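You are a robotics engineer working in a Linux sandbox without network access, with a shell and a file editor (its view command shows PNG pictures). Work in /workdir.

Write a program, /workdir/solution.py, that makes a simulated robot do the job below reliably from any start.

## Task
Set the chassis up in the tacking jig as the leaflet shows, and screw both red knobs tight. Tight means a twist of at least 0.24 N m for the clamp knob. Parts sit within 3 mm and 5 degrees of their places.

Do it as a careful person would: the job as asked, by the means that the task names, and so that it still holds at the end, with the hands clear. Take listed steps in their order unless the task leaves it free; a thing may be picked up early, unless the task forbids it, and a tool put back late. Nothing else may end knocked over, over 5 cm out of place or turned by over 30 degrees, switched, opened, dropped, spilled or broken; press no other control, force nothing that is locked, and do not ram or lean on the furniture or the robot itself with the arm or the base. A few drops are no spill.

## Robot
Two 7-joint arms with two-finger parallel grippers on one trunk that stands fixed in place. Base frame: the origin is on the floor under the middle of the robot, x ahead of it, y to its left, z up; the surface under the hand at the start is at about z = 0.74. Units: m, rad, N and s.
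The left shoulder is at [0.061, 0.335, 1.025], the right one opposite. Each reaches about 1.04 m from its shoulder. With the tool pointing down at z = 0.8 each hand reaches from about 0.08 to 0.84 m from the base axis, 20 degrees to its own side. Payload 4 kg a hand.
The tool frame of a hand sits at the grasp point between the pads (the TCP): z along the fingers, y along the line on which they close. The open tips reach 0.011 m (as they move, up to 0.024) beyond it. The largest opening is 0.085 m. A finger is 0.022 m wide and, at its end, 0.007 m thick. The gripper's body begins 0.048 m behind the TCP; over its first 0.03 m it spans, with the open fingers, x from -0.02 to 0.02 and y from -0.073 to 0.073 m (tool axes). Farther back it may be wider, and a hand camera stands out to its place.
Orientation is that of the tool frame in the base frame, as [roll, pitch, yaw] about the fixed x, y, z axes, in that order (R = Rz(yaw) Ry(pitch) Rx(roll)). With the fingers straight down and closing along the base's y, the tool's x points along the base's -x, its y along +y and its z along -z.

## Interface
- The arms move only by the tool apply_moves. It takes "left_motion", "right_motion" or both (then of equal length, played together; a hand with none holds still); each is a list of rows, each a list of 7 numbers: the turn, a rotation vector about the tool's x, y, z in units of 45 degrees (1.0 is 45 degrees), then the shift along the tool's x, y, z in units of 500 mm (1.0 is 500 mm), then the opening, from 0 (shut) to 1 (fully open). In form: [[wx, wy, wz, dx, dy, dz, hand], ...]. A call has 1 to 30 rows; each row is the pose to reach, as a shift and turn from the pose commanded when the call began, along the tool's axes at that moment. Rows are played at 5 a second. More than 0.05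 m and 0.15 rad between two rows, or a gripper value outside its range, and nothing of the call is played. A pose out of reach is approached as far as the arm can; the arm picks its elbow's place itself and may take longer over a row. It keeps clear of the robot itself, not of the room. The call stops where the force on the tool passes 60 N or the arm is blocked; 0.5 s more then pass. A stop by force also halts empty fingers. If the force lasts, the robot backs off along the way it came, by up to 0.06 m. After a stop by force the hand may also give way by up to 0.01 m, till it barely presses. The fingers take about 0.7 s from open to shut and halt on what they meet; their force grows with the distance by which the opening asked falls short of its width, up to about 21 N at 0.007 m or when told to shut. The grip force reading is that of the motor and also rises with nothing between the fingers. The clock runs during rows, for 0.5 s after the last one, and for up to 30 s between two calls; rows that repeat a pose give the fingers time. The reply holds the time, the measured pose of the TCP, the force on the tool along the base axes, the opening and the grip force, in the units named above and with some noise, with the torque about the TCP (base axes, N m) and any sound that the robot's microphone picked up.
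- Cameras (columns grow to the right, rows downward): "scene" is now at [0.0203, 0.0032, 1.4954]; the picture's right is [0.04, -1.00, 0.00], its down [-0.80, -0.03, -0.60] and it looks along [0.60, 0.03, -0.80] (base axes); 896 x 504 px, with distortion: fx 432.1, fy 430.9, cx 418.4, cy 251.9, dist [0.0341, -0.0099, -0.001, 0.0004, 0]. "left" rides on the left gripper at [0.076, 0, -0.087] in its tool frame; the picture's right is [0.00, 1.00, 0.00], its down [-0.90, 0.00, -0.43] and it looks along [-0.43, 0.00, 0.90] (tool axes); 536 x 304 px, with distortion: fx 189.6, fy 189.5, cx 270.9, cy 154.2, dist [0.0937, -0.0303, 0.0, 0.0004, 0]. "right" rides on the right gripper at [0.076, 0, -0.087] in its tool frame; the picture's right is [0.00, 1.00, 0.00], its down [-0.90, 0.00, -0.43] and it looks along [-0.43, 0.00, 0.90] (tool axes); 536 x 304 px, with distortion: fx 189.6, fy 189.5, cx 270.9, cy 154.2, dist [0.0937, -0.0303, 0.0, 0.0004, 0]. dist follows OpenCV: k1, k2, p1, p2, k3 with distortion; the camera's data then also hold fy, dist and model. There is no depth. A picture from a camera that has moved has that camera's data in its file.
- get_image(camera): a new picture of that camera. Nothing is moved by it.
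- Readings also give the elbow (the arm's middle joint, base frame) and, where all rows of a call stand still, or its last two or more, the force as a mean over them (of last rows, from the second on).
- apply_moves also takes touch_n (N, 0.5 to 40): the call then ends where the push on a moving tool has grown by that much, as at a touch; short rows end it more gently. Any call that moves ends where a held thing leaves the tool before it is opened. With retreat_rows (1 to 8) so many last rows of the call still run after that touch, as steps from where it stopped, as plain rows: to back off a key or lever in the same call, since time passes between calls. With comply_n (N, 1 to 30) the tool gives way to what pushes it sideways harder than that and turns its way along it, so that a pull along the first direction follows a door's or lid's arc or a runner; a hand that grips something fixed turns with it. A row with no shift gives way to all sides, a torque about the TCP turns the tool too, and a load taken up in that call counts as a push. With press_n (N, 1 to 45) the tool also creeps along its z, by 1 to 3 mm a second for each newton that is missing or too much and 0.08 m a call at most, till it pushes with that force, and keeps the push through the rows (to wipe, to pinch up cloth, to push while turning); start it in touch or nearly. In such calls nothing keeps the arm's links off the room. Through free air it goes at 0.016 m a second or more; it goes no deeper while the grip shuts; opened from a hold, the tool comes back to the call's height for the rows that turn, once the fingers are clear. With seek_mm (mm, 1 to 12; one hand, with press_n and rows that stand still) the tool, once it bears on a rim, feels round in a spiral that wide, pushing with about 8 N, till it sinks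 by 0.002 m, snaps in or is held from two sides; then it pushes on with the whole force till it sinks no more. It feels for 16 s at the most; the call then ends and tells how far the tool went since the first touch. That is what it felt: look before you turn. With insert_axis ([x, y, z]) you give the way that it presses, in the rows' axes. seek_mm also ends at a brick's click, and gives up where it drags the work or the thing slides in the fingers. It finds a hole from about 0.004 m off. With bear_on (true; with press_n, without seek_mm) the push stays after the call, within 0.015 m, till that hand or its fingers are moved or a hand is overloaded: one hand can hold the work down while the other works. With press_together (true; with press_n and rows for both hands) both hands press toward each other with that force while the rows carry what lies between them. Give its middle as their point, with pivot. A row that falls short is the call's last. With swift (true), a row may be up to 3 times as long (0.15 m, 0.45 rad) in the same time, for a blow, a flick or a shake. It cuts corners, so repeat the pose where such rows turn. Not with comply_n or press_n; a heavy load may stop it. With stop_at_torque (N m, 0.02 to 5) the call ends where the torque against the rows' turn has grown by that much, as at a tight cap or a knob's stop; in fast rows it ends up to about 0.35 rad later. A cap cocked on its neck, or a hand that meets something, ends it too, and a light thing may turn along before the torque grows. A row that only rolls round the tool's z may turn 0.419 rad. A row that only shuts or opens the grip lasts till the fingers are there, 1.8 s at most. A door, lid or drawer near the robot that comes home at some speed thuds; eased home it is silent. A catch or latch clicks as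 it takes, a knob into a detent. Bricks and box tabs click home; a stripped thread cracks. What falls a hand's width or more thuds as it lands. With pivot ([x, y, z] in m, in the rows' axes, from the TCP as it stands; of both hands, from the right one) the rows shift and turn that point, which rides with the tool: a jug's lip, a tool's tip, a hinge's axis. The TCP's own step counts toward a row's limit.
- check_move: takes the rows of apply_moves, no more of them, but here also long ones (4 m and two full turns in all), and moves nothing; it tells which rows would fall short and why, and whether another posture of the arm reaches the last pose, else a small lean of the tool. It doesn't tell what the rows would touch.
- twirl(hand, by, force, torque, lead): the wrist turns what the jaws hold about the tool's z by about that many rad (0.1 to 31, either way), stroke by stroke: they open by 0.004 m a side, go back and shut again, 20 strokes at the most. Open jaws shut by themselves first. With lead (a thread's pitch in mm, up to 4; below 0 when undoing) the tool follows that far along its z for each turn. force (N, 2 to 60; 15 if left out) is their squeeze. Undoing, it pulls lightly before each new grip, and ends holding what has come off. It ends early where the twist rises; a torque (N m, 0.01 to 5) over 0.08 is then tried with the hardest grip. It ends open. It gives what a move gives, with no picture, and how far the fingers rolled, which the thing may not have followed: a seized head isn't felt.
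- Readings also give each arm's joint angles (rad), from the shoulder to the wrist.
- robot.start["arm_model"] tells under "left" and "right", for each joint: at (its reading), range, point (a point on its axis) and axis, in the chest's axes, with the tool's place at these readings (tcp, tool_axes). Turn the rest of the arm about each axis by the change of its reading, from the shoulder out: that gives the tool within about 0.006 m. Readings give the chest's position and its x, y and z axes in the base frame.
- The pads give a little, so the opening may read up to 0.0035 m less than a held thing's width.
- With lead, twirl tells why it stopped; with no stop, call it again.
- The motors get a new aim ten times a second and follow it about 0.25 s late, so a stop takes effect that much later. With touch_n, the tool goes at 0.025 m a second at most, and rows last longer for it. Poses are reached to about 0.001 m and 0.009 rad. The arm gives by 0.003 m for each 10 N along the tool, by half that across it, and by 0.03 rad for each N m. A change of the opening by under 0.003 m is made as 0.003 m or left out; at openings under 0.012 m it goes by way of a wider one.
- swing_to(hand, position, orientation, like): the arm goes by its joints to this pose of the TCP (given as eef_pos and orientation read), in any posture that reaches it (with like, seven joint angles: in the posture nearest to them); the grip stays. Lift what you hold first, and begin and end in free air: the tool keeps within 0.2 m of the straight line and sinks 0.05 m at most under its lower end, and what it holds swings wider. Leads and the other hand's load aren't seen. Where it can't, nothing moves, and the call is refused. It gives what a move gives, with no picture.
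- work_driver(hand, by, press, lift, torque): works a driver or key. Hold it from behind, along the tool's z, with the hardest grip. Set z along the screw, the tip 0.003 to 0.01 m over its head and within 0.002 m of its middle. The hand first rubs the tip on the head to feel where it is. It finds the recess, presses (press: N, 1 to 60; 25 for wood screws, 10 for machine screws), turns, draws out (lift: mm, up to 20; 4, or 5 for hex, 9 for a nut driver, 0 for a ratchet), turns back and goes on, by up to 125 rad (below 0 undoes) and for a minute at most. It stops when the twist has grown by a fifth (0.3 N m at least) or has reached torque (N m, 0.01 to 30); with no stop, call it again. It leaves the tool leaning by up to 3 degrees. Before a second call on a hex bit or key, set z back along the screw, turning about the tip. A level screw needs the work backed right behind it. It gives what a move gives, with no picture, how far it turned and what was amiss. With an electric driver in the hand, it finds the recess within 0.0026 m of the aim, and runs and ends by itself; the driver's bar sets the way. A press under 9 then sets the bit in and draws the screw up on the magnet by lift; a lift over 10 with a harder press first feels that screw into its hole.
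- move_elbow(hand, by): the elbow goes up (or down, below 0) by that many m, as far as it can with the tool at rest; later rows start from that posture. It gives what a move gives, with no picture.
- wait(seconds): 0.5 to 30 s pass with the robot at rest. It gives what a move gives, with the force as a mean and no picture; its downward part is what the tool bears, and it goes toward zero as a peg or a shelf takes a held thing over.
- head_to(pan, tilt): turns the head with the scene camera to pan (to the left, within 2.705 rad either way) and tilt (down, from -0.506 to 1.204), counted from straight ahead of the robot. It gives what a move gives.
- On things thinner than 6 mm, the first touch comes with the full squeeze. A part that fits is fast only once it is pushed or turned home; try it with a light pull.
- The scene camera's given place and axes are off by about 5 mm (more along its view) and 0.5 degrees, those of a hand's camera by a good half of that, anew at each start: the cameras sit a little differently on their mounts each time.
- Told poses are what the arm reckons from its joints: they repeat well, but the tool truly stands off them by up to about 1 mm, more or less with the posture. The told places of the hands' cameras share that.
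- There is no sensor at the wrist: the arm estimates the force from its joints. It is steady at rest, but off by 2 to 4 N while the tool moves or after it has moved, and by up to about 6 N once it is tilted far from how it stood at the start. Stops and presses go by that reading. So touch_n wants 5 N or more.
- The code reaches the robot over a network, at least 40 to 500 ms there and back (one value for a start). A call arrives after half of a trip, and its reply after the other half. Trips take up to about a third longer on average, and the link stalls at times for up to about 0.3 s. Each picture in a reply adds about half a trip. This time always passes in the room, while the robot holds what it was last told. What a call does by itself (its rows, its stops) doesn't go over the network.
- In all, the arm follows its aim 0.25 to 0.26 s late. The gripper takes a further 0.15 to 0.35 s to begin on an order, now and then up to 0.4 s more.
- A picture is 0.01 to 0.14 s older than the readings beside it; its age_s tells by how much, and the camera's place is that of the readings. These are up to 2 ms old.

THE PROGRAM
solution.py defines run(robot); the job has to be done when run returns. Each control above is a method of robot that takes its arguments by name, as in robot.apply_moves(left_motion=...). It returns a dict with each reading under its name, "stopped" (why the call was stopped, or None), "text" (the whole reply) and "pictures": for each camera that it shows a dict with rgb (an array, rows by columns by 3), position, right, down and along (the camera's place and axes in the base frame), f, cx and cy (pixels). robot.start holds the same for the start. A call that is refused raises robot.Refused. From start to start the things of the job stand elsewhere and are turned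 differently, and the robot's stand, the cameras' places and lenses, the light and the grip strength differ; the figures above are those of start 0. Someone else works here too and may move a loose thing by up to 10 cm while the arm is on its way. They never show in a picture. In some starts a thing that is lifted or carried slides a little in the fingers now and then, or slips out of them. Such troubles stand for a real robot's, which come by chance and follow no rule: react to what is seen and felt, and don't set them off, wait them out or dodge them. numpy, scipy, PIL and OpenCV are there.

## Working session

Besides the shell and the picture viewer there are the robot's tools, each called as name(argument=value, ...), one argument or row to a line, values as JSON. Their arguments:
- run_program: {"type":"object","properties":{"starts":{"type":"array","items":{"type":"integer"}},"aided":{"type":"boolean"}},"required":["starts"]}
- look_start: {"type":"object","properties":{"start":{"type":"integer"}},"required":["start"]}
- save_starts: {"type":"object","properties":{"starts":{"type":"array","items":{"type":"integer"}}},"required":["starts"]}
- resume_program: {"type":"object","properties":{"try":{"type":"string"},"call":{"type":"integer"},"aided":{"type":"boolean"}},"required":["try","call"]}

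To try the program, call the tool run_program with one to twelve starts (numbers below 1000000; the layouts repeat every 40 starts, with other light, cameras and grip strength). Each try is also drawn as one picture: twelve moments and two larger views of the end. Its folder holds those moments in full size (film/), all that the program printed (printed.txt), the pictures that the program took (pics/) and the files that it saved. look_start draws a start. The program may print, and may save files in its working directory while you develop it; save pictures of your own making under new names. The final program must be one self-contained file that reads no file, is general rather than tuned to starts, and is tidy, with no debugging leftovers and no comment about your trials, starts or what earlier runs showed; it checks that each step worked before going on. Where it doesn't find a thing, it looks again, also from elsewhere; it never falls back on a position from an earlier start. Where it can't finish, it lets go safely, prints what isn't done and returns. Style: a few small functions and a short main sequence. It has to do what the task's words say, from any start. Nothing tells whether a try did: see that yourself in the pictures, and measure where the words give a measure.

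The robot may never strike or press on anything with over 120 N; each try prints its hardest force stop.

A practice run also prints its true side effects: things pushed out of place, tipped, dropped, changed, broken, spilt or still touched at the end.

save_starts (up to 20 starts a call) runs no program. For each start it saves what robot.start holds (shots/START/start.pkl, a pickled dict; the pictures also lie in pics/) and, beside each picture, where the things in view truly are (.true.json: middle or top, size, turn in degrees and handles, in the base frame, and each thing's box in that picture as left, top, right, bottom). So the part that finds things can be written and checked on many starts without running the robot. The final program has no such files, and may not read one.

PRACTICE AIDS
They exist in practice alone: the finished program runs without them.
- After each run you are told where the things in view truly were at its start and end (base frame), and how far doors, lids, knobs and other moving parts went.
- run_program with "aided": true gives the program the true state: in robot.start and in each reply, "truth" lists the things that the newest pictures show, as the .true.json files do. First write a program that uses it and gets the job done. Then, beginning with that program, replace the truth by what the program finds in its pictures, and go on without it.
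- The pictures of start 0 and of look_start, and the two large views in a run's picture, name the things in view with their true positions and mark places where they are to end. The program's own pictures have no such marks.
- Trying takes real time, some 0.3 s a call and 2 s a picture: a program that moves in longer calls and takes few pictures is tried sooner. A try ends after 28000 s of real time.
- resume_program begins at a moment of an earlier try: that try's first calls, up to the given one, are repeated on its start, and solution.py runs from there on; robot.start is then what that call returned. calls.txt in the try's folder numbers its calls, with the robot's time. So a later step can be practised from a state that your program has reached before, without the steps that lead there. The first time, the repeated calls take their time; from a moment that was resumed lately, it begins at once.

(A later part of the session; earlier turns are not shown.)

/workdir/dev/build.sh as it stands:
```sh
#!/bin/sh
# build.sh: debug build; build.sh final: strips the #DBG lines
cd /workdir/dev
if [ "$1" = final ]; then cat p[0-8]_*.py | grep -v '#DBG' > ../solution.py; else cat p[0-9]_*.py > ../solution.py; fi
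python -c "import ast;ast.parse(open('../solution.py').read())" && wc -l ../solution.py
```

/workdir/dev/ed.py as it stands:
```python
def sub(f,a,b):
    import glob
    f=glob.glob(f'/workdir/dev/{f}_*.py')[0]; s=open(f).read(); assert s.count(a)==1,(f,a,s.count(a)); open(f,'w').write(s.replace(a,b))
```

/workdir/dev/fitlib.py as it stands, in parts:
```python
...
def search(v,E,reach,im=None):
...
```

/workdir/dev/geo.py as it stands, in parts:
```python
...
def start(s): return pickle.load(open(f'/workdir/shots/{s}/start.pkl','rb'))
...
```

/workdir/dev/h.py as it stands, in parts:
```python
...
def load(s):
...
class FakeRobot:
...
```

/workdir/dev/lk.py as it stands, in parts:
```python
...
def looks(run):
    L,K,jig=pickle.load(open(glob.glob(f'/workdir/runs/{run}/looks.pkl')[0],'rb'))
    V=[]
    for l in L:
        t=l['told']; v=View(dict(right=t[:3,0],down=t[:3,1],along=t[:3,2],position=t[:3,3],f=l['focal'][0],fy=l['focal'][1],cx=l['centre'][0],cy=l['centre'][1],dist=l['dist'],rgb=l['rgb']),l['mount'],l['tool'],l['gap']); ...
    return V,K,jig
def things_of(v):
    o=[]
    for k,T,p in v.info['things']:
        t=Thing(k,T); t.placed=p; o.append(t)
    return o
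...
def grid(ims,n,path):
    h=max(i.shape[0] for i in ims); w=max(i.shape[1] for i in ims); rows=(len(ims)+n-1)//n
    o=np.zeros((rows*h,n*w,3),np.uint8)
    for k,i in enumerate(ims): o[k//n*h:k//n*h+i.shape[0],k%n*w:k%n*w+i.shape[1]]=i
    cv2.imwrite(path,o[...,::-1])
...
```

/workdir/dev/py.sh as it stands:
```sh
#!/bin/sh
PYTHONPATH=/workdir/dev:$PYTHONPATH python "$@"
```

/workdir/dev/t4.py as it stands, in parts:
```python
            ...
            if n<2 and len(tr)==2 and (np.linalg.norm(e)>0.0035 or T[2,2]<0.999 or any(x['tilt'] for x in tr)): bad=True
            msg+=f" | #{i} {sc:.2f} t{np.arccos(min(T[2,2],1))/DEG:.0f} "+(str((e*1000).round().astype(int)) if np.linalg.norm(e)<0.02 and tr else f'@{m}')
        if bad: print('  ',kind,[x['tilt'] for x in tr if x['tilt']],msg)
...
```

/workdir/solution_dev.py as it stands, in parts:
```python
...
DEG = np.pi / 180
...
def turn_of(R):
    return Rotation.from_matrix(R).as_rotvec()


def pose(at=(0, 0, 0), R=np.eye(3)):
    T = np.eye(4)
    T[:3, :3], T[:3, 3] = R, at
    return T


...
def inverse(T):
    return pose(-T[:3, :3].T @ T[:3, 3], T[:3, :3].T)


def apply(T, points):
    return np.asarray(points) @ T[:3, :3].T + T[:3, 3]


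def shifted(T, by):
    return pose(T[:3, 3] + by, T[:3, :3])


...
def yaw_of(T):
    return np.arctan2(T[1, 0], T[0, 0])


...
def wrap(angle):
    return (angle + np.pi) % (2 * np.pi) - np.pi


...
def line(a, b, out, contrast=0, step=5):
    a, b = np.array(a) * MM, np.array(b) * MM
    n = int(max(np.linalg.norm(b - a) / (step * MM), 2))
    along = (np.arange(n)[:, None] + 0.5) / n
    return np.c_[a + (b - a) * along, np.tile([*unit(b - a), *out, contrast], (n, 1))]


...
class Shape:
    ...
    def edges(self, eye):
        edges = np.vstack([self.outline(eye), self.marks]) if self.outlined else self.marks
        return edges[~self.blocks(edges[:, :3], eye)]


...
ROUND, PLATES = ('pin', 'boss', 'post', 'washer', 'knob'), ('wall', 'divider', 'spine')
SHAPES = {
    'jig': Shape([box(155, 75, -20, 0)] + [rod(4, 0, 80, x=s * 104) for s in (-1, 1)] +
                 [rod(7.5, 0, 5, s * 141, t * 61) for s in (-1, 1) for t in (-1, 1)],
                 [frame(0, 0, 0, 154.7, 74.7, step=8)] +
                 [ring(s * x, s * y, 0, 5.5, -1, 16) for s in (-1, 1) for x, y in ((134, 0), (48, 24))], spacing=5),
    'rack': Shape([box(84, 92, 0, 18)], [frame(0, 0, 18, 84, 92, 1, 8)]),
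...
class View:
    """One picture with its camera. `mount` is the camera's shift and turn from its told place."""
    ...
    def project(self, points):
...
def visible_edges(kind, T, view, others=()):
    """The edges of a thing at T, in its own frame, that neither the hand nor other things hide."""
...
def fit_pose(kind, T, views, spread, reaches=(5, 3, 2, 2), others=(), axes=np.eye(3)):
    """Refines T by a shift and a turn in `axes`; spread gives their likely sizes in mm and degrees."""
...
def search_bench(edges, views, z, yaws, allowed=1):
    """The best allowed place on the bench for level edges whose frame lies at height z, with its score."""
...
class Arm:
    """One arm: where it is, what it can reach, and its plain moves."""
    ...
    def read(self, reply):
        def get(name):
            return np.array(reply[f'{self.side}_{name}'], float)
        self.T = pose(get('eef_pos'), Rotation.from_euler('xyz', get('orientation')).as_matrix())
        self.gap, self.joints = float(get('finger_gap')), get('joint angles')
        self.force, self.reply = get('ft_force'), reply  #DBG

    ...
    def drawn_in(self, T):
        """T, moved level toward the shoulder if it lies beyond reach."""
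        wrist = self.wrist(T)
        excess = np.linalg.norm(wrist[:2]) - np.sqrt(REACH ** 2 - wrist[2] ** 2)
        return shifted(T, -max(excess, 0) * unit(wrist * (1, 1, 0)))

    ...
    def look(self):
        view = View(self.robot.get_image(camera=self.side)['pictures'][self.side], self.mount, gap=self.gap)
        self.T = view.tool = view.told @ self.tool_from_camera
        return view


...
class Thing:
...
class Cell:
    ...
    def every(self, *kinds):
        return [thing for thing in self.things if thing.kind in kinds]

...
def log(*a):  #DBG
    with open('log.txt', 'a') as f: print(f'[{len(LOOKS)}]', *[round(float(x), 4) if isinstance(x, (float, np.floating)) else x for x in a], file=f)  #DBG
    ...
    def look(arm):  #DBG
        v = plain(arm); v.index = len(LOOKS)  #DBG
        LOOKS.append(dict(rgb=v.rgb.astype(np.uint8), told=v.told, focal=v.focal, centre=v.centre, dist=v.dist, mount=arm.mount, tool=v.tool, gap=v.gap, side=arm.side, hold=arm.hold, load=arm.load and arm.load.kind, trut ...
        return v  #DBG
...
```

View /workdir/v/a.png

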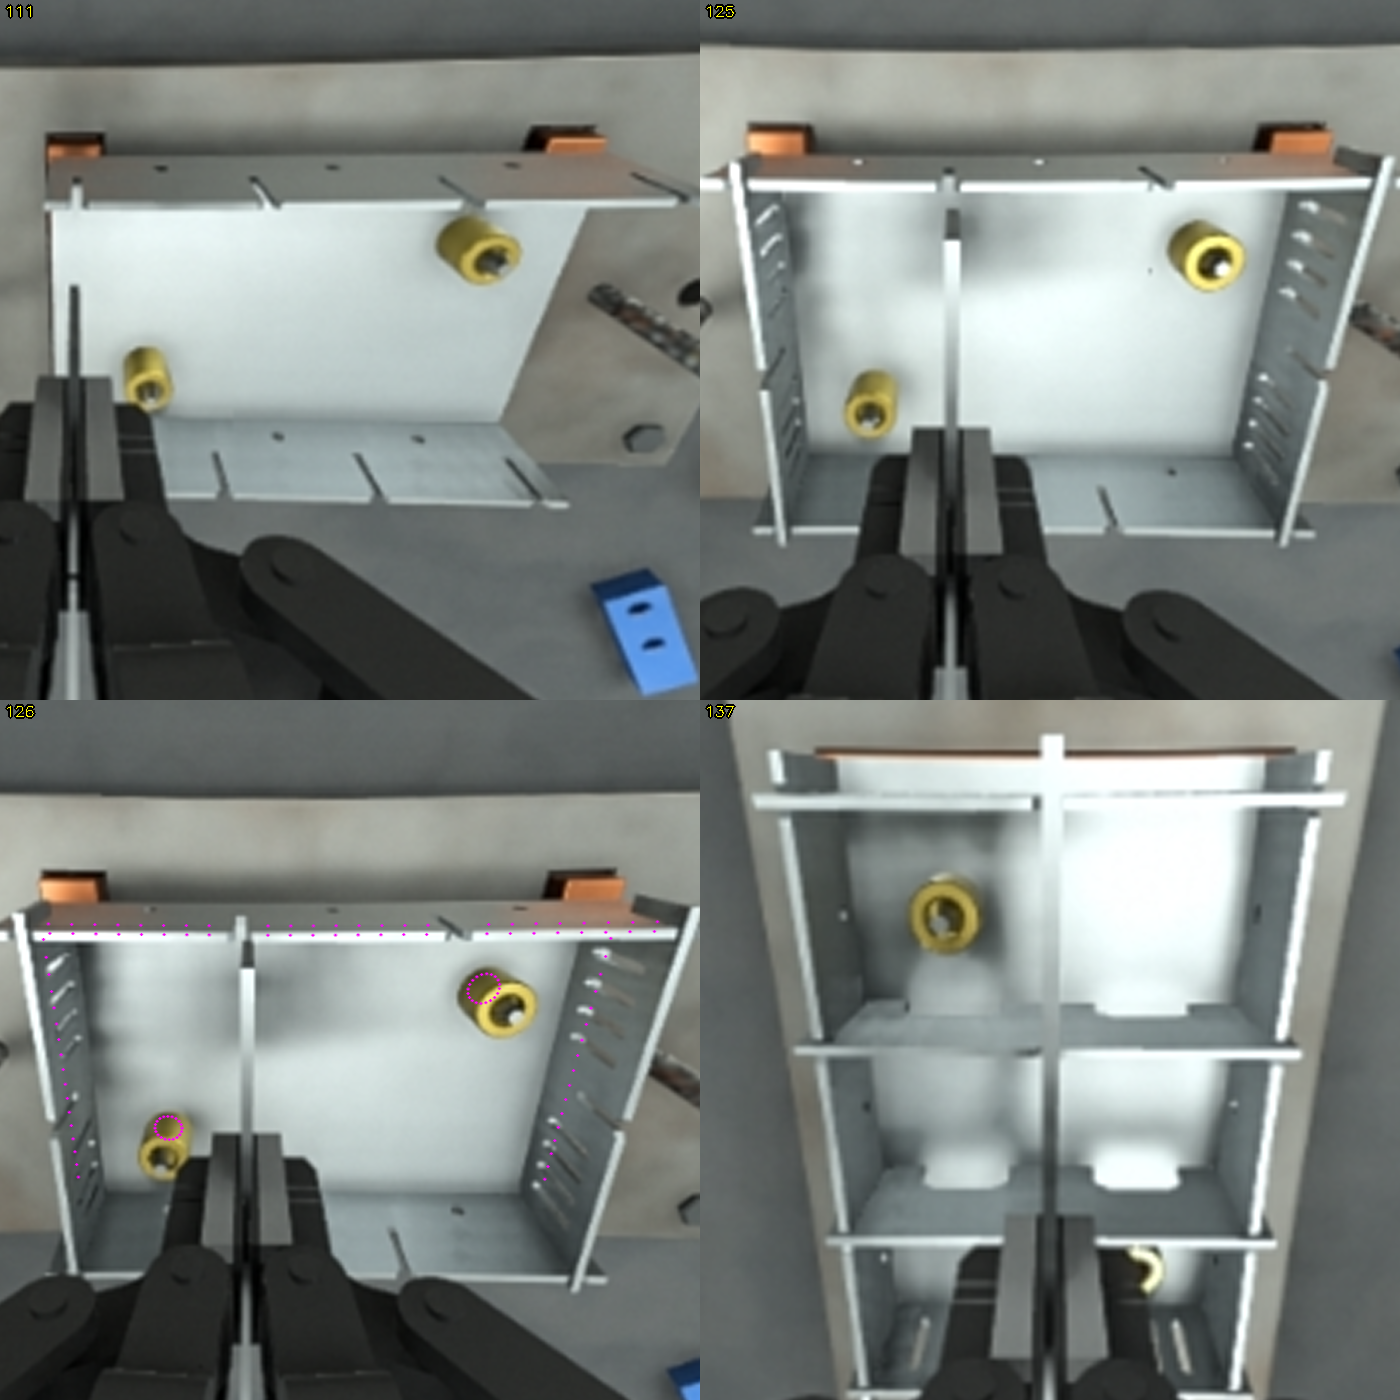

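```bash
cd /workdir/dev; cat > /tmp/e5.py <<'EOF'
from ed import sub
sub('p1','''        marks += [line((x - 20, y, 40), (x + 20, y, 40), out) for x in (-48, 0, 48)]
''','''        marks += [line((x - 20, y, 40), (x + 20, y, 40), out) for x in (-48, 0, 48)]
    slots = [line((x + s * 1.25, y, 22), (x + s * 1.25, y, 36), -s * X, step=2.5)
             for x in (-72, -24, 24, 72) for y in (-50, -48, 48, 50) for s in (-1, 1)]
''')
sub('p1','''    return marks


ROUND''','''    return marks + slots


ROUND''')
sub('p7','''search_bench(np.vstack([SHAPES[kind].marks, *extra]), views''','''search_bench(np.vstack([SHAPES[kind].marks, *extra]), views''')
sub('p2','''    heights = edges[:, 2].round(4)
''','''    edges = edges[abs(edges[:, 5]) < 0.5]
    heights = edges[:, 2].round(4)
''')
EOF
./py.sh /tmp/e5.py; cat > /tmp/c.py <<'EOF'
from lk import *
import re
for run in ('016_start9','016_start5','016_start0','016_start10'):
    V,K,jig=looks(run); L=open(f'/workdir/runs/{run}/log.txt').read().split('\n')
    for n,l in enumerate(L):
        m=re.match(r'\[(\d+)\] lower',l)
        if not m: continue
        i=int(m[1]); v=V[i-1]
        if v.info['load'] not in PLATES or V[i-2].info['load'] not in PLATES: continue
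        th=things_of(v); ch=[t for t in th if t.kind=='channel'][0]; views=V[i-2:i]
        hiding=[t for t in th if t.placed and t is not ch]+[Thing(v.info['load'],v.tool@v.info['hold'])]
        J,sj=fit_pose('jig',jig,views,(2,2,0.7,0.1,0.1,0.3),(5,3,2,2),hiding+[ch])
        C0=J@inverse(jig)@ch.T
        C,sc=fit_pose('channel',C0,views,(1,1,0.5,0.1,0.1,0.5),(3,2,2),hiding)
        nx=L[n+1] if 'seek' in L[n+1] else ''
        f=lambda s:re.sub(r' +',' ',re.search(r'\[[^\]]*\]',s[6:])[0]) if s else ''
        print(run[9:],i,v.info['load'],v.info['side'],f'{sc:.2f}',((C-C0)[:3,3]*1000).round(1),round(wrap(yaw_of(C)-yaw_of(C0))/DEG,2),'jigyaw',round(wrap(yaw_of(J)-yaw_of(jig))/DEG,2),'| lower',f(l),'seek',f(nx))
EOF
./py.sh /tmp/c.py
```

```text
9 112 wall left 0.89 [ 0.7 -0.6  0.3] -0.15 jigyaw -0.12 | lower [0.71 0.98 7.24] seek [2.02 1.28 5.44]
9 114 wall left 0.84 [-0.1 -0.   0.2] -1.12 jigyaw -0.1 | lower [ 0.47 -0.28 24.09] seek [-1.32 1.38 -4.98]
9 120 wall left 0.70 [ 0.1 -0.7  0. ] 0.06 jigyaw -0.1 | lower [-0.15 0.27 -0.49] seek 
9 126 divider left 0.68 [-1.  0. -0.] 0.1 jigyaw -0.1 | lower [ 0.55 1.14 17.96] seek [-0.06 1.87 -0.14]
9 132 divider left 0.74 [ 0.   0.4 -0.1] 0.09 jigyaw -0.12 | lower [ 0.87 1.3 18.39] seek [1.97 2.02 1.19]
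9 138 spine left 0.95 [0.6 0.2 0.5] 0.12 jigyaw -0.24 | lower [-0.05 0.09 17.83] seek [-0.78 1. -0.47]
5 228 wall left 0.89 [-0.3  0.4  0.4] 0.26 jigyaw 0.06 | lower [ 0.58 -0.12 0.33] seek 
5 234 wall left 0.88 [0.1 1.  0.4] -0.04 jigyaw 0.11 | lower [-0.93 -0.86 5.05] seek [-1.08 -1.18 4.51]
5 236 wall left 0.87 [0.3 1.  0.3] -0.1 jigyaw 0.07 | lower [-0.76 -1.01 4.83] seek [-2.65 -1.99 4.51]
5 238 wall left 0.94 [-1.2  0.2  0.1] -0.14 jigyaw 0.08 | lower [ 0.72 -0.69 5.98] seek [-3.65 -1.09 4.39]
5 246 divider left 0.96 [-0.8 -0.4  0.1] -0.2 jigyaw 0.07 | lower [ 0.28 -0.14 0.35] seek 
5 252 divider left 0.99 [ 0.1  0.9 -0. ] -0.15 jigyaw 0.06 | lower [ 0.55 -0.56 0.39] seek 
5 258 spine left 0.87 [0.3 0.5 0.2] -0.02 jigyaw 0.01 | lower [ 0.17 1.32 25.28] seek [-2.38 2.94 13.04]
5 260 spine left 0.92 [-1.   0.1  0.3] 0.18 jigyaw 0.07 | lower [ 1.23 -2.44 38.93] seek [-1.76 -4.34 24.29]
5 262 spine left 0.92 [-0.7  0.2  0.3] 0.18 jigyaw 0.0 | lower [-0.43 -0.61 29.68] seek [-3.1 3.12 11. ]
5 263 spine left 0.94 [-0.7  0.1  0.2] 0.2 jigyaw 0.04 | lower [1.51 3.19 0.6 ] seek 
5 299 spine left 0.94 [-1.2  0.1  0.2] 0.02 jigyaw 0.01 | lower [-0.03 -0.79 17.2 ] seek [-1.89 -0.83 9.06]
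5 301 spine left 0.91 [-1.1 -0.3  0.2] -0.04 jigyaw -0.0 | lower [ 0.25 0.26 25.77] seek [-0.18 -0.09 18.28]
5 303 spine left 0.90 [-1.1 -0.1  0.1] -0.02 jigyaw -0.0 | lower [-0.37 -0.98 16.82] seek [-2.61 -0.08 11.42]
5 304 spine left 0.90 [-1.1 -0.4  0.4] -0.03 jigyaw 0.01 | lower [1. 0.62 1.81] seek 
5 340 spine left 0.91 [-1.2 -0.1  0.2] 0.01 jigyaw 0.04 | lower [-1.03 0.04 18.18] seek [-2.98 -0.01 15.36]
5 342 spine left 0.91 [-1.3  0.2  0.3] 0.07 jigyaw 0.04 | lower [ 0.54 -1.22 36.32] seek [-0.06 1.8 18.77]
5 344 spine left 0.88 [-1.2  0.2  0.3] 0.12 jigyaw -0.01 | lower [ 0.06 -0.78 35.79] seek [-0.95 1.67 9.08]
5 345 spine left 0.91 [-1.2  0.2  0.2] 0.16 jigyaw -0.0 | lower [1.26 0.24 2.23] seek 
5 379 spine left 0.88 [-0.9  0.1  0.3] 0.16 jigyaw 0.03 | lower [-0.33 -1.03 35.12] seek [-1.34 -0.92 20.86]
5 381 spine left 0.89 [-0.8  0.4  0.3] 0.1 jigyaw 0.01 | lower [-0.71 -0.13 36.05] seek [-0.32 -0.76 20.53]
5 383 spine left 0.89 [0.2 0.4 0.4] -0.09 jigyaw 0.0 | lower [ 0.15 0.21 21.12] seek [-2.96 3.79 8.38]
5 384 spine left 0.95 [0.2 0.3 0.3] 0.02 jigyaw -0.01 | lower [1.13 2.08 2.32] seek 
5 418 spine left 0.87 [-1.2  0.1  0.2] 0.05 jigyaw 0.04 | lower [ 0.32 0.04 35.45] seek [-1.54 -2.65 21.06]
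5 420 spine left 0.90 [-1.2  0.2  0.2] 0.06 jigyaw 0.03 | lower [-0.08 -0.78 37.74] seek [-2.73 -5.28 21.88]
5 422 spine left 0.92 [-1.3  0.3  0.2] 0.12 jigyaw 0.03 | lower [-0.23 -0.68 38.2 ] seek [-2.77 -2.49 20.99]
5 423 spine left 0.92 [-1.3  0.1  0.2] 0.13 jigyaw 0.03 | lower [-0.63 -0.37 6. ] seek [-0.08 0.89 -1.77]
0 99 wall left 0.87 [-0.5  0.8  0.1] -0.3 jigyaw 0.1 | lower [-1.26 -0.77 3.83] seek [-2.71 -2.39 3.4 ]
0 107 wall left 0.85 [-0.1 -0.2  0.3] 0.74 jigyaw 0.1 | lower [-0.21 -0.83 -0.3 ] seek 
0 115 wall left 0.85 [-0.   1.1  0.1] -0.06 jigyaw 0.11 | lower [-0.73 -1.04 -1.4 ] seek 
0 123 wall left 0.85 [-0.3  0.9  0.2] -0.44 jigyaw 0.08 | lower [ 0.03 -0.93 -2.1 ] seek 
0 131 wall left 0.85 [-0.4  0.8  0.2] -0.54 jigyaw 0.09 | lower [-1.02 -0.57 -2.75] seek 
0 137 wall left 0.89 [-0.6  0.7  0.3] -0.15 jigyaw 0.1 | lower [ 0.26 -0.92 12.4 ] seek [ 0.5 -0.52 9.46]
0 139 wall left 0.90 [-0.4  0.9  0.3] -0.31 jigyaw 0.1 | lower [-0. -0.41 10.83] seek [ 2.62 -0.66 7.74]
0 141 wall left 0.92 [-0.2  0.9  0.4] 0.05 jigyaw 0.09 | lower [ 0.28 -0.43 9.01] seek [ 6.22 -2.5 5.86]
0 142 wall left 0.90 [-0.3  0.9  0.3] 0.0 jigyaw 0.1 | lower [ 1.13 -0.07 -0.23] seek 
10 110 wall left 0.64 [-0.5  1.4  2.3] 0.25 jigyaw -0.08 | lower [ 1.18 -0.39 39.99] seek [ 5.4 -1.64 29.43]
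10 112 wall left 0.68 [0.4 1.2 2.6] -0.15 jigyaw -0.08 | lower [ 1.51 -0.88 34.05] seek [ 3.48 -1.21 27.48]
10 114 wall left 0.66 [0.6 1.1 2.5] -0.09 jigyaw -0.06 | lower [ 0.95 -0.42 28.51] seek [ 9.32 -0.14 22.03]
10 115 wall left 0.67 [0.7 1.  2.4] -0.08 jigyaw -0.07 | lower [ 0.6 0.3 11.8] seek [-2.46 1.7 10.81]
10 201 wall left 0.70 [0.8 1.2 2.5] -0.31 jigyaw -0.08 | lower [-0.07 1.63 18.06] seek [0.14 1.09 1.35]
```

```bash
cd /workdir/dev; cat > /tmp/c.py <<'EOF'
from lk import *
V,K,jig=looks('016_start9'); ims=[]
for i in (126,132):
    v=V[i-1]; th=things_of(v); ch=[t for t in th if t.kind=='channel'][0]; views=V[i-2:i]
    P=[k[2] for k in K if k[0]==i-1][0]
    hiding=[t for t in th if t.placed and t is not ch]+[Thing(v.info['load'],P)]
    J,sj=fit_pose('jig',jig,views,(2,2,0.7,0.1,0.1,0.3),(5,3,2,2),hiding+[ch])
    C0=J@inverse(jig)@ch.T
    C,sc=fit_pose('channel',C0,views,(1,1,0.5,0.1,0.1,0.5),(3,2,2),hiding)
    print(i,v.mount*1000,(inverse(C)@P)[:3,3]*1000, (J-jig)[:3,3]*1000, np.array(v.info['reply']['left_eef_pos'])*1000, v.tool[:3,3]*1000)
    pts=np.vstack([apply(C,visible_edges('channel',C,v,hiding)[:,:3]),apply(P,visible_edges(v.info['load'],P,v)[:,:3])])
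    im=cv2.resize(v.rgb.astype(np.uint8),None,fx=4,fy=4,interpolation=cv2.INTER_CUBIC)
    for p in (v.project(pts)+.5)*4-.5: cv2.circle(im,(int(p[0]*16),int(p[1]*16)),16,(255,0,255),-1,cv2.LINE_AA,4)
    ims.append(im[100:1000,300:1900])
grid(ims,1,'/workdir/v/a.png')
EOF
./py.sh /tmp/c.py; grep -E '^\[(125|126|131|132)\]' ../runs/016_start9/log.txt | cut -c1-200
```

```text
126 [ 0.387  1.063  1.052  1.873 -2.078 -2.676] [-22.594   2.345  46.504] [-0.391 -0.537  0.481] [620.9 122.2 852.2] [621.919 120.513 852.116]
132 [ 0.387  1.063  1.052  1.873 -2.078 -2.676] [26.031  0.448 45.937] [-0.268 -0.34   0.558] [620.2  74.4 851.9] [621.084  72.49  851.731]
[125] hold 0.77 [-0.   -0.88  0.  ][-0.   0.   0.1] | 0.55 [-1.4   0.53 -0.04][0.1 1.4 0.6] 0.002 TRUE [-2.3  1.  -0.3] t0 
[125] jig 0.96 [-0.49 -0.64  0.38] -0.1024
[126] hold 0.86 [ 0. -0. -0.][-0.  0.  0.] | 1.0 [-1.25 -0.03 -0.3 ][-0.   1.8  0. ] 0.002 TRUE [-2.6  0.7  0.3] t0 
[126] jig 0.96 [-0.35 -0.53  0.47] -0.099
[126] lower [ 0.55  1.14 17.96] [-0.14  0.02  0.  ] [-1.5  1.6  1.2] True
[126] seek [-0.06  1.87 -0.14] [-0.9 -0.9  1.2] stopped in row 3 (left hand): it sank and bears again, or is held from two sides; the commanded pose is now the measured one left joints allow a turn ab
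[131] hold 0.77 [-0.01 -0.41 -0.  ][-0.   0.   0.1] | 0.9 [-0.99 -0.42 -0.32][-0.1  1.2  0.1] 0.002 TRUE [-2.   1.3 -1.1] t1 
[131] jig 0.96 [-0.21 -0.45  0.59] -0.1278
[132] hold 0.82 [-0.01 -0.05 -0.  ][-0.   0.   0.1] | 0.9 [-0.99 -0.16 -0.16][-0.   1.2  0.2] 0.002 TRUE [-1.7  1.8 -1.2] t1 
[132] jig 0.96 [-0.32 -0.33  0.59] -0.1217
[132] lower [ 0.87  1.3  18.39] [ 0.25 -0.41 -0.06] [-0.7  2.7 -0.3] True
[132] seek [1.97 2.02 1.19] [-1.3 -0.3  1.5] stopped in row 3 (left hand): it sank and bears again, or is held from two sides; the commanded pose is now the measured one left joints allow a turn about
```

View /workdir/v/a.png

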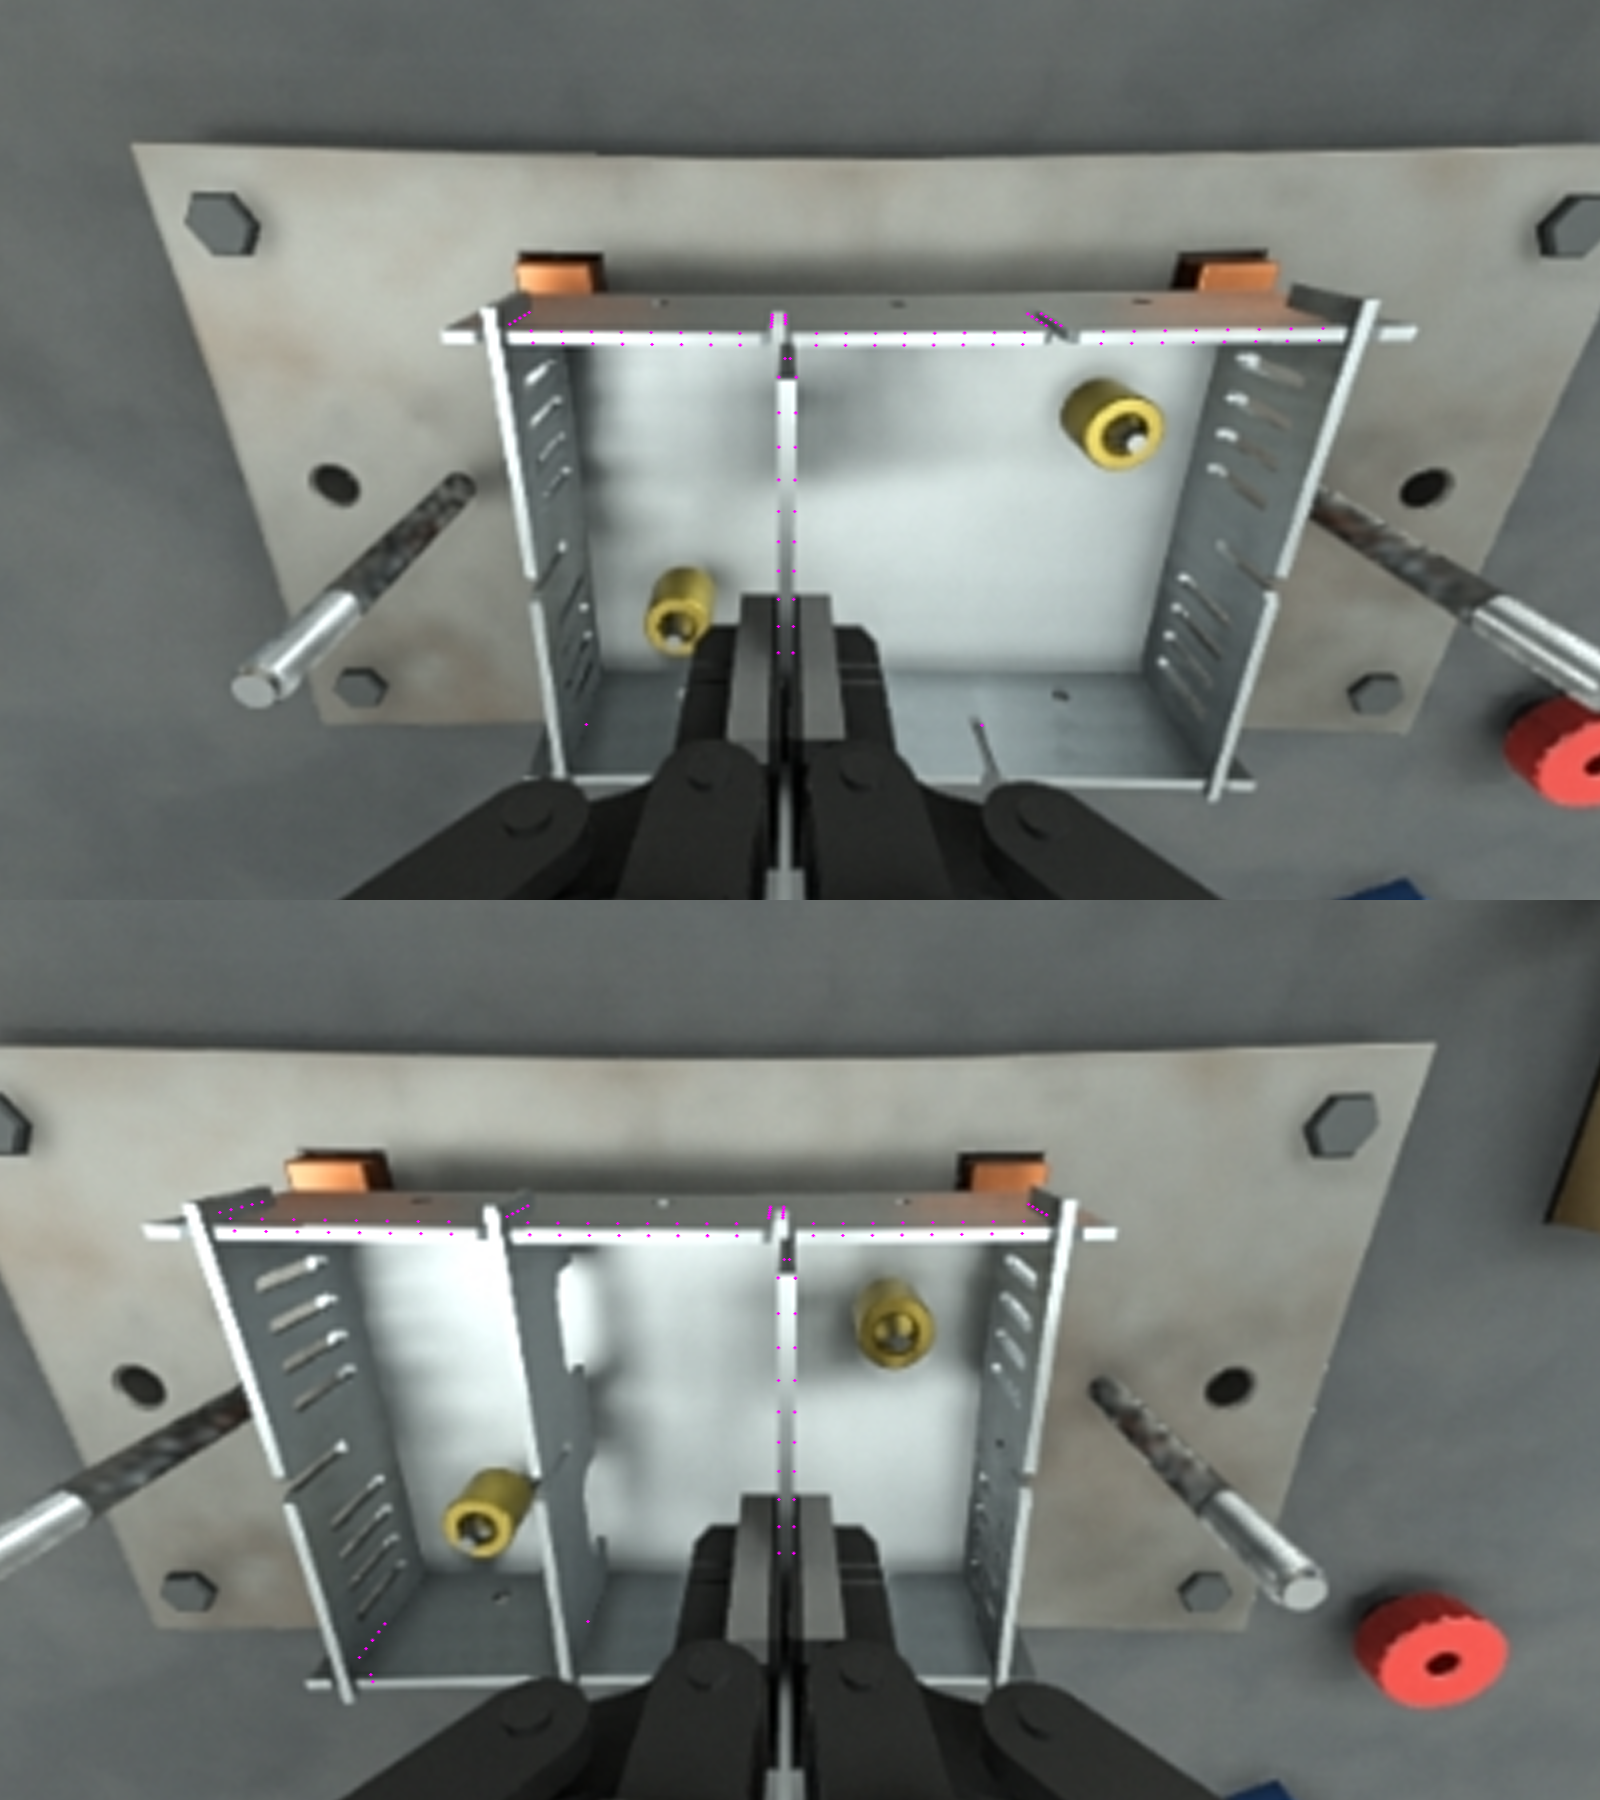

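```bash
cd /workdir/dev; cat > /tmp/c.py <<'EOF'
from lk import *
for run in ('016_start0','016_start2','016_start5','016_start7','016_start9','016_start10'):
    L,K,jig=pickle.load(open(f'/workdir/runs/{run}/looks.pkl','rb'))
    for side in ('left','right'):
        D=[];W=[];R=[]
        for l in L:
            if l['side']!=side: continue
            r=l['reply']; T=pose(r[side+'_eef_pos'],Rotation.from_euler('xyz',r[side+'_orientation']).as_matrix())
            D.append((inverse(T)@l['tool'])[:3,3]*1000); W.append((l['tool']-T)[:3,3]*1000); R.append(turn_of((inverse(T)@l['tool'])[:3,:3])/DEG)
        D=np.array(D);W=np.array(W);R=np.array(R)
        print(run,side,len(D),'tool frame',D.mean(0),D.std(0),'world',W.mean(0),W.std(0),'rot',R.mean(0),R.std(0))
L,K,jig=pickle.load(open(f'/workdir/runs/016_start9/looks.pkl','rb'))
for i in range(108,140):
    l=L[i]; side=l['side']; r=l['reply']; T=pose(r[side+'_eef_pos'],Rotation.from_euler('xyz',r[side+'_orientation']).as_matrix())
    print(i+1,side,(l['tool']-T)[:3,3]*1000,r['time'],l['load'],np.array(r[side+'_joint angles']))
EOF
./py.sh /tmp/c.py
```

```text
016_start0 left 152 tool frame [ 0.577 -1.843  0.113] [0.353 0.222 0.183] world [0.699 1.795 0.049] [0.336 0.305 0.177] rot [ 0.078  0.027 -0.009] [0.041 0.041 0.035]
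016_start0 right 120 tool frame [-0.084 -1.05  -0.361] [0.238 0.222 0.175] world [-0.296  1.02   0.29 ] [0.241 0.263 0.191] rot [0.037 0.083 0.033] [0.047 0.036 0.034]
016_start2 left 97 tool frame [ 1.228 -0.029 -0.063] [0.24  0.247 0.216] world [ 1.155 -0.099  0.453] [0.205 0.236 0.173] rot [-0.041 -0.173 -0.048] [0.052 0.048 0.031]
016_start2 right 108 tool frame [ 0.405 -0.008 -0.142] [0.179 0.178 0.178] world [0.321 0.052 0.269] [0.185 0.182 0.185] rot [-0.055 -0.163 -0.001] [0.053 0.049 0.037]
016_start5 left 212 tool frame [ 0.812 -1.355 -0.198] [0.444 0.351 0.244] world [0.912 1.202 0.428] [0.379 0.498 0.247] rot [ 0.054  0.015 -0.014] [0.049 0.049 0.041]
016_start5 right 211 tool frame [ 0.054 -0.636 -0.121] [0.246 0.243 0.213] world [-0.051  0.678  0.105] [0.187 0.182 0.215] rot [0.087 0.057 0.024] [0.055 0.04  0.04 ]
016_start7 left 61 tool frame [ 0.116 -1.264  0.123] [0.314 0.243 0.181] world [ 0.312  1.229 -0.054] [0.286 0.301 0.185] rot [0.017 0.025 0.035] [0.041 0.033 0.039]
016_start7 right 129 tool frame [-0.06  -0.901  0.016] [0.267 0.183 0.203] world [-0.223  0.862 -0.057] [0.272 0.233 0.195] rot [-0.026 -0.029  0.019] [0.036 0.042 0.036]
016_start9 left 153 tool frame [1.125 1.604 0.18 ] [0.38  0.54  0.182] world [ 0.61  -1.85   0.008] [0.607 0.38  0.187] rot [ 0.015  0.053 -0.042] [0.039 0.039 0.038]
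016_start9 right 115 tool frame [0.563 0.789 0.221] [0.263 0.216 0.158] world [ 0.759 -0.587 -0.048] [0.237 0.338 0.191] rot [0.026 0.026 0.014] [0.043 0.037 0.033]
016_start10 left 172 tool frame [1.046 2.083 0.425] [0.291 0.495 0.209] world [ 0.991 -2.143 -0.125] [0.523 0.308 0.177] rot [ 0.075  0.07  -0.019] [0.039 0.042 0.033]
016_start10 right 133 tool frame [1.011 0.506 0.429] [0.28  0.211 0.182] world [ 1.127 -0.419 -0.077] [0.21  0.293 0.194] rot [0.039 0.09  0.033] [0.045 0.039 0.031]
109 left [ 0.177 -2.034 -0.037] 687.5 None [-0.614  1.023 -1.117  1.168  0.902  1.494  0.206]
110 left [ 0.159 -2.257  0.066] 689.8 None [-0.501  1.152 -1.065  0.848  0.955  1.567  0.363]
111 left [ 0.902 -1.974  0.014] 702.5 wall [-0.082  1.084 -0.99   0.96   0.801  1.501 -0.667]
112 left [ 0.94  -2.033 -0.267] 704.0 wall [-0.157  1.009 -0.993  1.258  0.913  1.23  -0.833]
113 left [ 1.034 -2.222  0.114] 724.2 wall [-0.15   0.958 -0.965  1.241  0.852  1.239 -0.805]
114 left [ 1.034 -1.879 -0.186] 725.8 wall [-0.145  0.983 -0.942  1.264  0.866  1.196 -0.82 ]
115 left [ 1.108 -2.149 -0.289] 742.9 None [-0.042  0.906 -0.93   1.278  0.726  1.295 -0.878]
116 left [ 0.904 -1.797 -0.186] 745.2 None [-0.129  0.967 -0.92   1.216  0.757  1.295 -0.756]
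117 left [ 0.477 -2.018 -0.182] 749.4 None [-0.6    1.045 -1.049  1.044  0.876  1.515  0.318]
118 left [ 0.479 -2.329 -0.09 ] 751.7 None [-0.457  1.187 -0.97   0.653  0.902  1.607  0.506]
119 left [ 0.788 -1.896 -0.164] 765.0 wall [ 0.255  1.171 -0.894  0.623  0.756  1.597 -0.724]
120 left [ 0.893 -1.914 -0.056] 766.8 wall [ 0.236  1.196 -0.918  0.672  0.787  1.552 -0.759]
121 left [ 1.193 -2.042 -0.255] 777.5 None [ 0.314  1.098 -0.916  0.77   0.733  1.559 -0.906]
122 left [ 1.03  -1.889  0.106] 779.8 None [ 0.213  1.134 -0.923  0.773  0.761  1.532 -0.81 ]
123 left [ 0.076 -1.998 -0.361] 784.1 None [-0.684  0.935 -1.185  1.478  0.878  1.321  0.002]
124 left [ 0.378 -2.2   -0.164] 786.3 None [-0.595  1.051 -1.124  1.223  0.92   1.384  0.131]
125 left [ 0.874 -2.075 -0.032] 798.4 divider [-0.045  1.021 -0.967  1.131  0.801  1.347 -0.824]
126 left [ 1.019 -1.687 -0.084] 800.1 divider [-0.044  1.045 -0.946  1.162  0.812  1.299 -0.84 ]
127 left [ 1.192 -1.833 -0.191] 812.9 None [ 0.044  0.958 -0.972  1.189  0.766  1.346 -0.946]
128 left [ 1.19  -2.012 -0.189] 815.1 None [-0.047  1.012 -0.963  1.14   0.796  1.342 -0.824]
129 left [ 0.273 -2.264  0.081] 818.8 None [-0.698  0.97  -1.164  1.381  0.885  1.347  0.103]
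130 left [ 0.558 -2.149  0.023] 821.1 None [-0.597  1.084 -1.112  1.108  0.932  1.424  0.232]
131 left [ 1.096 -1.656 -0.179] 833.3 divider [ 0.07   1.049 -0.949  1.051  0.813  1.377 -0.866]
132 left [ 0.884 -1.91  -0.169] 835.0 divider [ 0.07   1.072 -0.932  1.077  0.822  1.333 -0.878]
133 left [ 0.821 -1.94  -0.171] 857.6 None [ 0.183  0.979 -0.888  1.068  0.721  1.381 -0.941]
134 left [ 0.833 -1.87  -0.081] 859.8 None [ 0.091  1.025 -0.883  1.035  0.745  1.368 -0.827]
135 left [ 1.441 -1.043 -0.341] 865.3 None [-0.113  1.208 -0.691  0.358  0.642  1.649 -1.108]
136 left [ 1.594 -1.038 -0.022] 867.6 None [-0.293  1.141 -0.735  0.639  0.658  1.503 -1.114]
137 left [-0.724 -1.596  0.023] 883.4 spine [-0.035  1.108 -1.154  1.098  0.972  1.445  0.648]
138 left [-0.525 -1.688  0.031] 885.1 spine [-0.038  1.133 -1.134  1.131  0.986  1.398  0.634]
139 left [-0.651 -1.606 -0.316] 901.3 None [-0.173  0.972 -1.173  1.37   0.908  1.37   0.571]
140 left [-0.637 -1.373 -0.087] 903.6 None [-0.016  1.079 -1.094  1.098  0.93   1.426  0.661]
```

```bash
cd /workdir/dev; cat > /tmp/c.py <<'EOF'
from lk import *
for run in ('016_start0','016_start2','016_start5','016_start7','016_start9','016_start10'):
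    L,K,jig=pickle.load(open(f'/workdir/runs/{run}/looks.pkl','rb')); st=FakeRobot(int(run[9:])).start
    for side in ('left','right'):
        T=pose(st[side+'_eef_pos'],Rotation.from_euler('xyz',st[side+'_orientation']).as_matrix()); C0=inverse(T)@View(st['pictures'][side]).told
        D=[];R=[];H=[]
        for l in L:
            if l['side']!=side: continue
            r=l['reply']; T=pose(r[side+'_eef_pos'],Rotation.from_euler('xyz',r[side+'_orientation']).as_matrix())
            C=inverse(T)@l['told']; D.append(C[:3,3]*1000); R.append(turn_of(C[:3,:3])/DEG); H.append(yaw_of(T)/DEG)
        D=np.array(D);R=np.array(R);H=np.array(H)
        print(run,side,'start',C0[:3,3]*1000,turn_of(C0[:3,:3])/DEG,'| later',D.mean(0),D.std(0),R.mean(0))
        if run=='016_start10':
            for k in np.argsort(H)[::12]: print('    ',round(H[k]),D[k],R[k])
EOF
./py.sh /tmp/c.py
```

```text
016_start0 left start [ 76.125   0.986 -86.853] [-20.021 -19.946  88.421] | later [ 76.661  -0.751 -86.774] [0.341 0.216 0.182] [-19.939 -19.983  88.398]
016_start0 right start [ 76.429   0.529 -85.953] [-20.037 -20.002  88.372] | later [ 76.22   -0.421 -86.424] [0.244 0.212 0.182] [-19.939 -19.973  88.407]
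016_start2 left start [ 75.613   0.107 -86.776] [-19.92  -19.916  88.395] | later [ 77.103  -0.048 -86.61 ] [0.276 0.296 0.223] [-20.094 -20.01   88.336]
016_start2 right start [ 75.9    -0.066 -86.4  ] [-19.914 -19.949  88.358] | later [ 76.551  -0.159 -86.325] [0.202 0.219 0.176] [-20.085 -20.035  88.348]
016_start5 left start [ 75.826   0.772 -86.551] [-19.997 -19.989  88.324] | later [ 76.616  -0.519 -86.768] [0.406 0.309 0.242] [-19.945 -20.015  88.301]
016_start5 right start [ 76.4     0.169 -86.3  ] [-20.044 -19.974  88.291] | later [ 76.369  -0.304 -86.496] [0.234 0.218 0.218] [-19.928 -20.001  88.303]
016_start7 left start [ 76.301   0.527 -86.9  ] [-20.021 -19.979  88.396] | later [ 76.378  -0.665 -86.811] [0.33  0.248 0.182] [-19.983 -19.98   88.429]
016_start7 right start [ 76.228   0.589 -86.551] [-19.939 -19.978  88.405] | later [ 76.212  -0.326 -86.496] [0.273 0.2   0.215] [-19.98  -19.985  88.425]
016_start9 left start [ 75.8    -0.918 -86.901] [-19.999 -20.037  88.434] | later [ 76.845   0.653 -86.79 ] [0.401 0.539 0.179] [-19.952 -19.997  88.396]
016_start9 right start [ 75.927  -0.486 -86.452] [-20.001 -19.972  88.391] | later [ 76.45    0.361 -86.267] [0.264 0.217 0.166] [-19.958 -19.974  88.403]
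016_start10 left start [ 76.031  -1.278 -87.051] [-20.052 -19.942  88.406] | later [ 76.97    0.895 -86.722] [0.302 0.477 0.214] [-19.941 -19.94   88.38 ]
     -115 [ 76.844  -0.81  -86.622] [-19.97  -20.022  88.385]
     -45 [ 77.386   0.339 -86.633] [-19.954 -19.986  88.336]
     -24 [ 77.035   0.834 -86.562] [-19.848 -19.96   88.354]
     -1 [ 77.291   0.941 -86.772] [-19.926 -19.955  88.338]
     0 [ 77.058   0.947 -86.657] [-19.919 -19.994  88.356]
     0 [ 77.201   1.19  -86.382] [-19.87  -19.915  88.411]
     0 [ 76.946   1.263 -86.323] [-20.024 -20.005  88.348]
     0 [ 77.144   1.028 -86.737] [-19.952 -19.873  88.45 ]
     0 [ 77.104   0.877 -86.521] [-19.945 -19.953  88.397]
     0 [ 76.853   0.757 -86.432] [-19.947 -19.894  88.333]
     0 [ 77.007   0.895 -86.768] [-19.955 -19.976  88.328]
     0 [ 76.893   0.808 -87.074] [-19.95  -19.873  88.36 ]
     3 [ 76.939   1.203 -86.601] [-19.951 -19.981  88.395]
     10 [ 76.957   1.202 -86.931] [-19.979 -19.946  88.365]
     30 [ 76.228   1.176 -87.099] [-19.954 -19.926  88.328]
016_start10 right start [ 75.727  -0.238 -86.451] [-20.052 -19.975  88.341] | later [ 76.603   0.37  -86.141] [0.269 0.202 0.18 ] [-19.947 -19.942  88.375]
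     -94 [ 76.31   -0.448 -86.151] [-19.941 -20.103  88.349]
     -3 [ 76.573   0.326 -86.091] [-19.933 -19.921  88.353]
     0 [ 76.787   0.406 -86.321] [-20.013 -19.953  88.411]
     0 [ 76.684   0.311 -86.327] [-19.938 -19.923  88.363]
     0 [ 76.799   0.363 -86.198] [-19.944 -19.957  88.385]
     0 [ 76.395   0.276 -86.128] [-19.909 -19.913  88.38 ]
     0 [ 76.404   0.458 -86.001] [-19.934 -19.95   88.422]
     0 [ 76.567   0.551 -85.866] [-19.927 -20.008  88.373]
     0 [ 76.8     0.478 -85.936] [-19.973 -19.913  88.378]
     1 [ 76.673   0.485 -86.25 ] [-19.863 -19.966  88.379]
     45 [ 76.417   0.798 -86.17 ] [-20.006 -19.926  88.344]
     115 [ 75.965   0.52  -85.967] [-20.124 -19.984  88.364]
```

```bash
cd /workdir/dev; cat > /tmp/e6.py <<'EOF'
from ed import sub
sub('p3','''WIDE = 0.085
''','''WIDE, CAMERA_PLACE = 0.085, (0.0764, 0, -0.0866)
''')
sub('p3','''        self.mount = np.zeros(6)
''','''        self.mount, self.bias = np.zeros(6), np.zeros(3)
''')
sub('p3','''        self.tool_from_camera = inverse(View(robot.start['pictures'][side]).told) @ self.T
''','''        self.tool_from_camera = inverse(pose(CAMERA_PLACE, self.T[:3, :3].T @ View(robot.start['pictures'][side]).told[:3, :3]))
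''')
sub('p3','''pose(get('eef_pos'), Rot''','''pose(get('eef_pos') + self.bias, Rot''')
sub('p3','''    def look(self):
''','''    def look(self):
        """A view from the hand; the readings are from then on counted as the camera's told place has them."""
''')
sub('p3','''        self.T = view.tool = view.told @ self.tool_from_camera
''','''        view.tool = view.told @ self.tool_from_camera
        change = 0.7 * (view.tool - self.T)[:3, 3]
        self.bias, self.aim, self.T = self.bias + change, shifted(self.aim, change), view.tool
''')
sub('p8','''    jig, views = cell.jig, []
    for height in (entry + 0.03, entry + 0.006):
        T = arm.drawn_in(shifted(jig @ inverse(cell.jig) @ target, Z * height) @ inverse(arm.hold))
''','''    placed, aim, views = [thing for thing in cell.things if thing.placed], target, []
    for height in (entry + 0.03, entry + 0.006):
        T = arm.drawn_in(shifted(aim, Z * height) @ inverse(arm.hold))
''')
sub('p8','''        hiding = [thing for thing in cell.things if thing.placed] + [Thing(arm.load.kind, arm.T @ arm.hold)]
        jig, share = fit_pose('jig', cell.jig, views, (2, 2, 0.7, 0.1, 0.1, 0.3), (5, 3, 2, 2), hiding)
        log('jig', round(share, 2), (jig @ inverse(cell.jig) @ target - target)[:3, 3] * 1000, (yaw_of(jig) - yaw_of(cell.jig)) / DEG)  #DBG
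    return jig @ inverse(cell.jig) @ target
''','''        hiding = placed + [Thing(arm.load.kind, arm.T @ arm.hold)]
        moved = fit_pose('jig', cell.jig, views, (2, 2, 0.7, 0.1, 0.1, 0.3), (5, 3, 2, 2), hiding)[0] @ inverse(cell.jig)
        log('jig', (moved @ target - target)[:3, 3] * 1000, yaw_of(moved) / DEG, 'bias', arm.bias * 1000)  #DBG
        for channel in cell.every('channel') if arm.load.kind in PLATES else ():  # it has some play on the pins
            moved = fit_pose('channel', moved @ channel.T, views, (1, 1, 0.3, 0.1, 0.1, 0.4), (3, 2, 2), hiding)[0] @ inverse(channel.T)
            log('channel', (moved @ target - target)[:3, 3] * 1000, yaw_of(moved) / DEG)  #DBG
        aim = moved @ target
    return aim
''')
sub('p2','''    for other in others:
        back''','''    for other in (other for other in others if other.kind != kind or kind != 'channel'):
        back''') if False else None
sub('p8','''views, (1, 1, 0.3, 0.1, 0.1, 0.4), (3, 2, 2), hiding)[0] @ inverse(channel.T)''','''views, (1, 1, 0.3, 0.1, 0.1, 0.4), (3, 2, 2),
                             [thing for thing in hiding if thing is not channel])[0] @ inverse(channel.T)''')
EOF
./py.sh /tmp/e6.py; ./build.sh; python smoke.py 9 22
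```

```text
1629 ../solution.py
9 The chassis is set up and both knobs are tight.
   sim 982 calls 411 lead 0.03 cpu 46 stops 3
22 The chassis is set up and both knobs are tight.
   sim 954 calls 396 lead 0.115 cpu 30 stops 2
```

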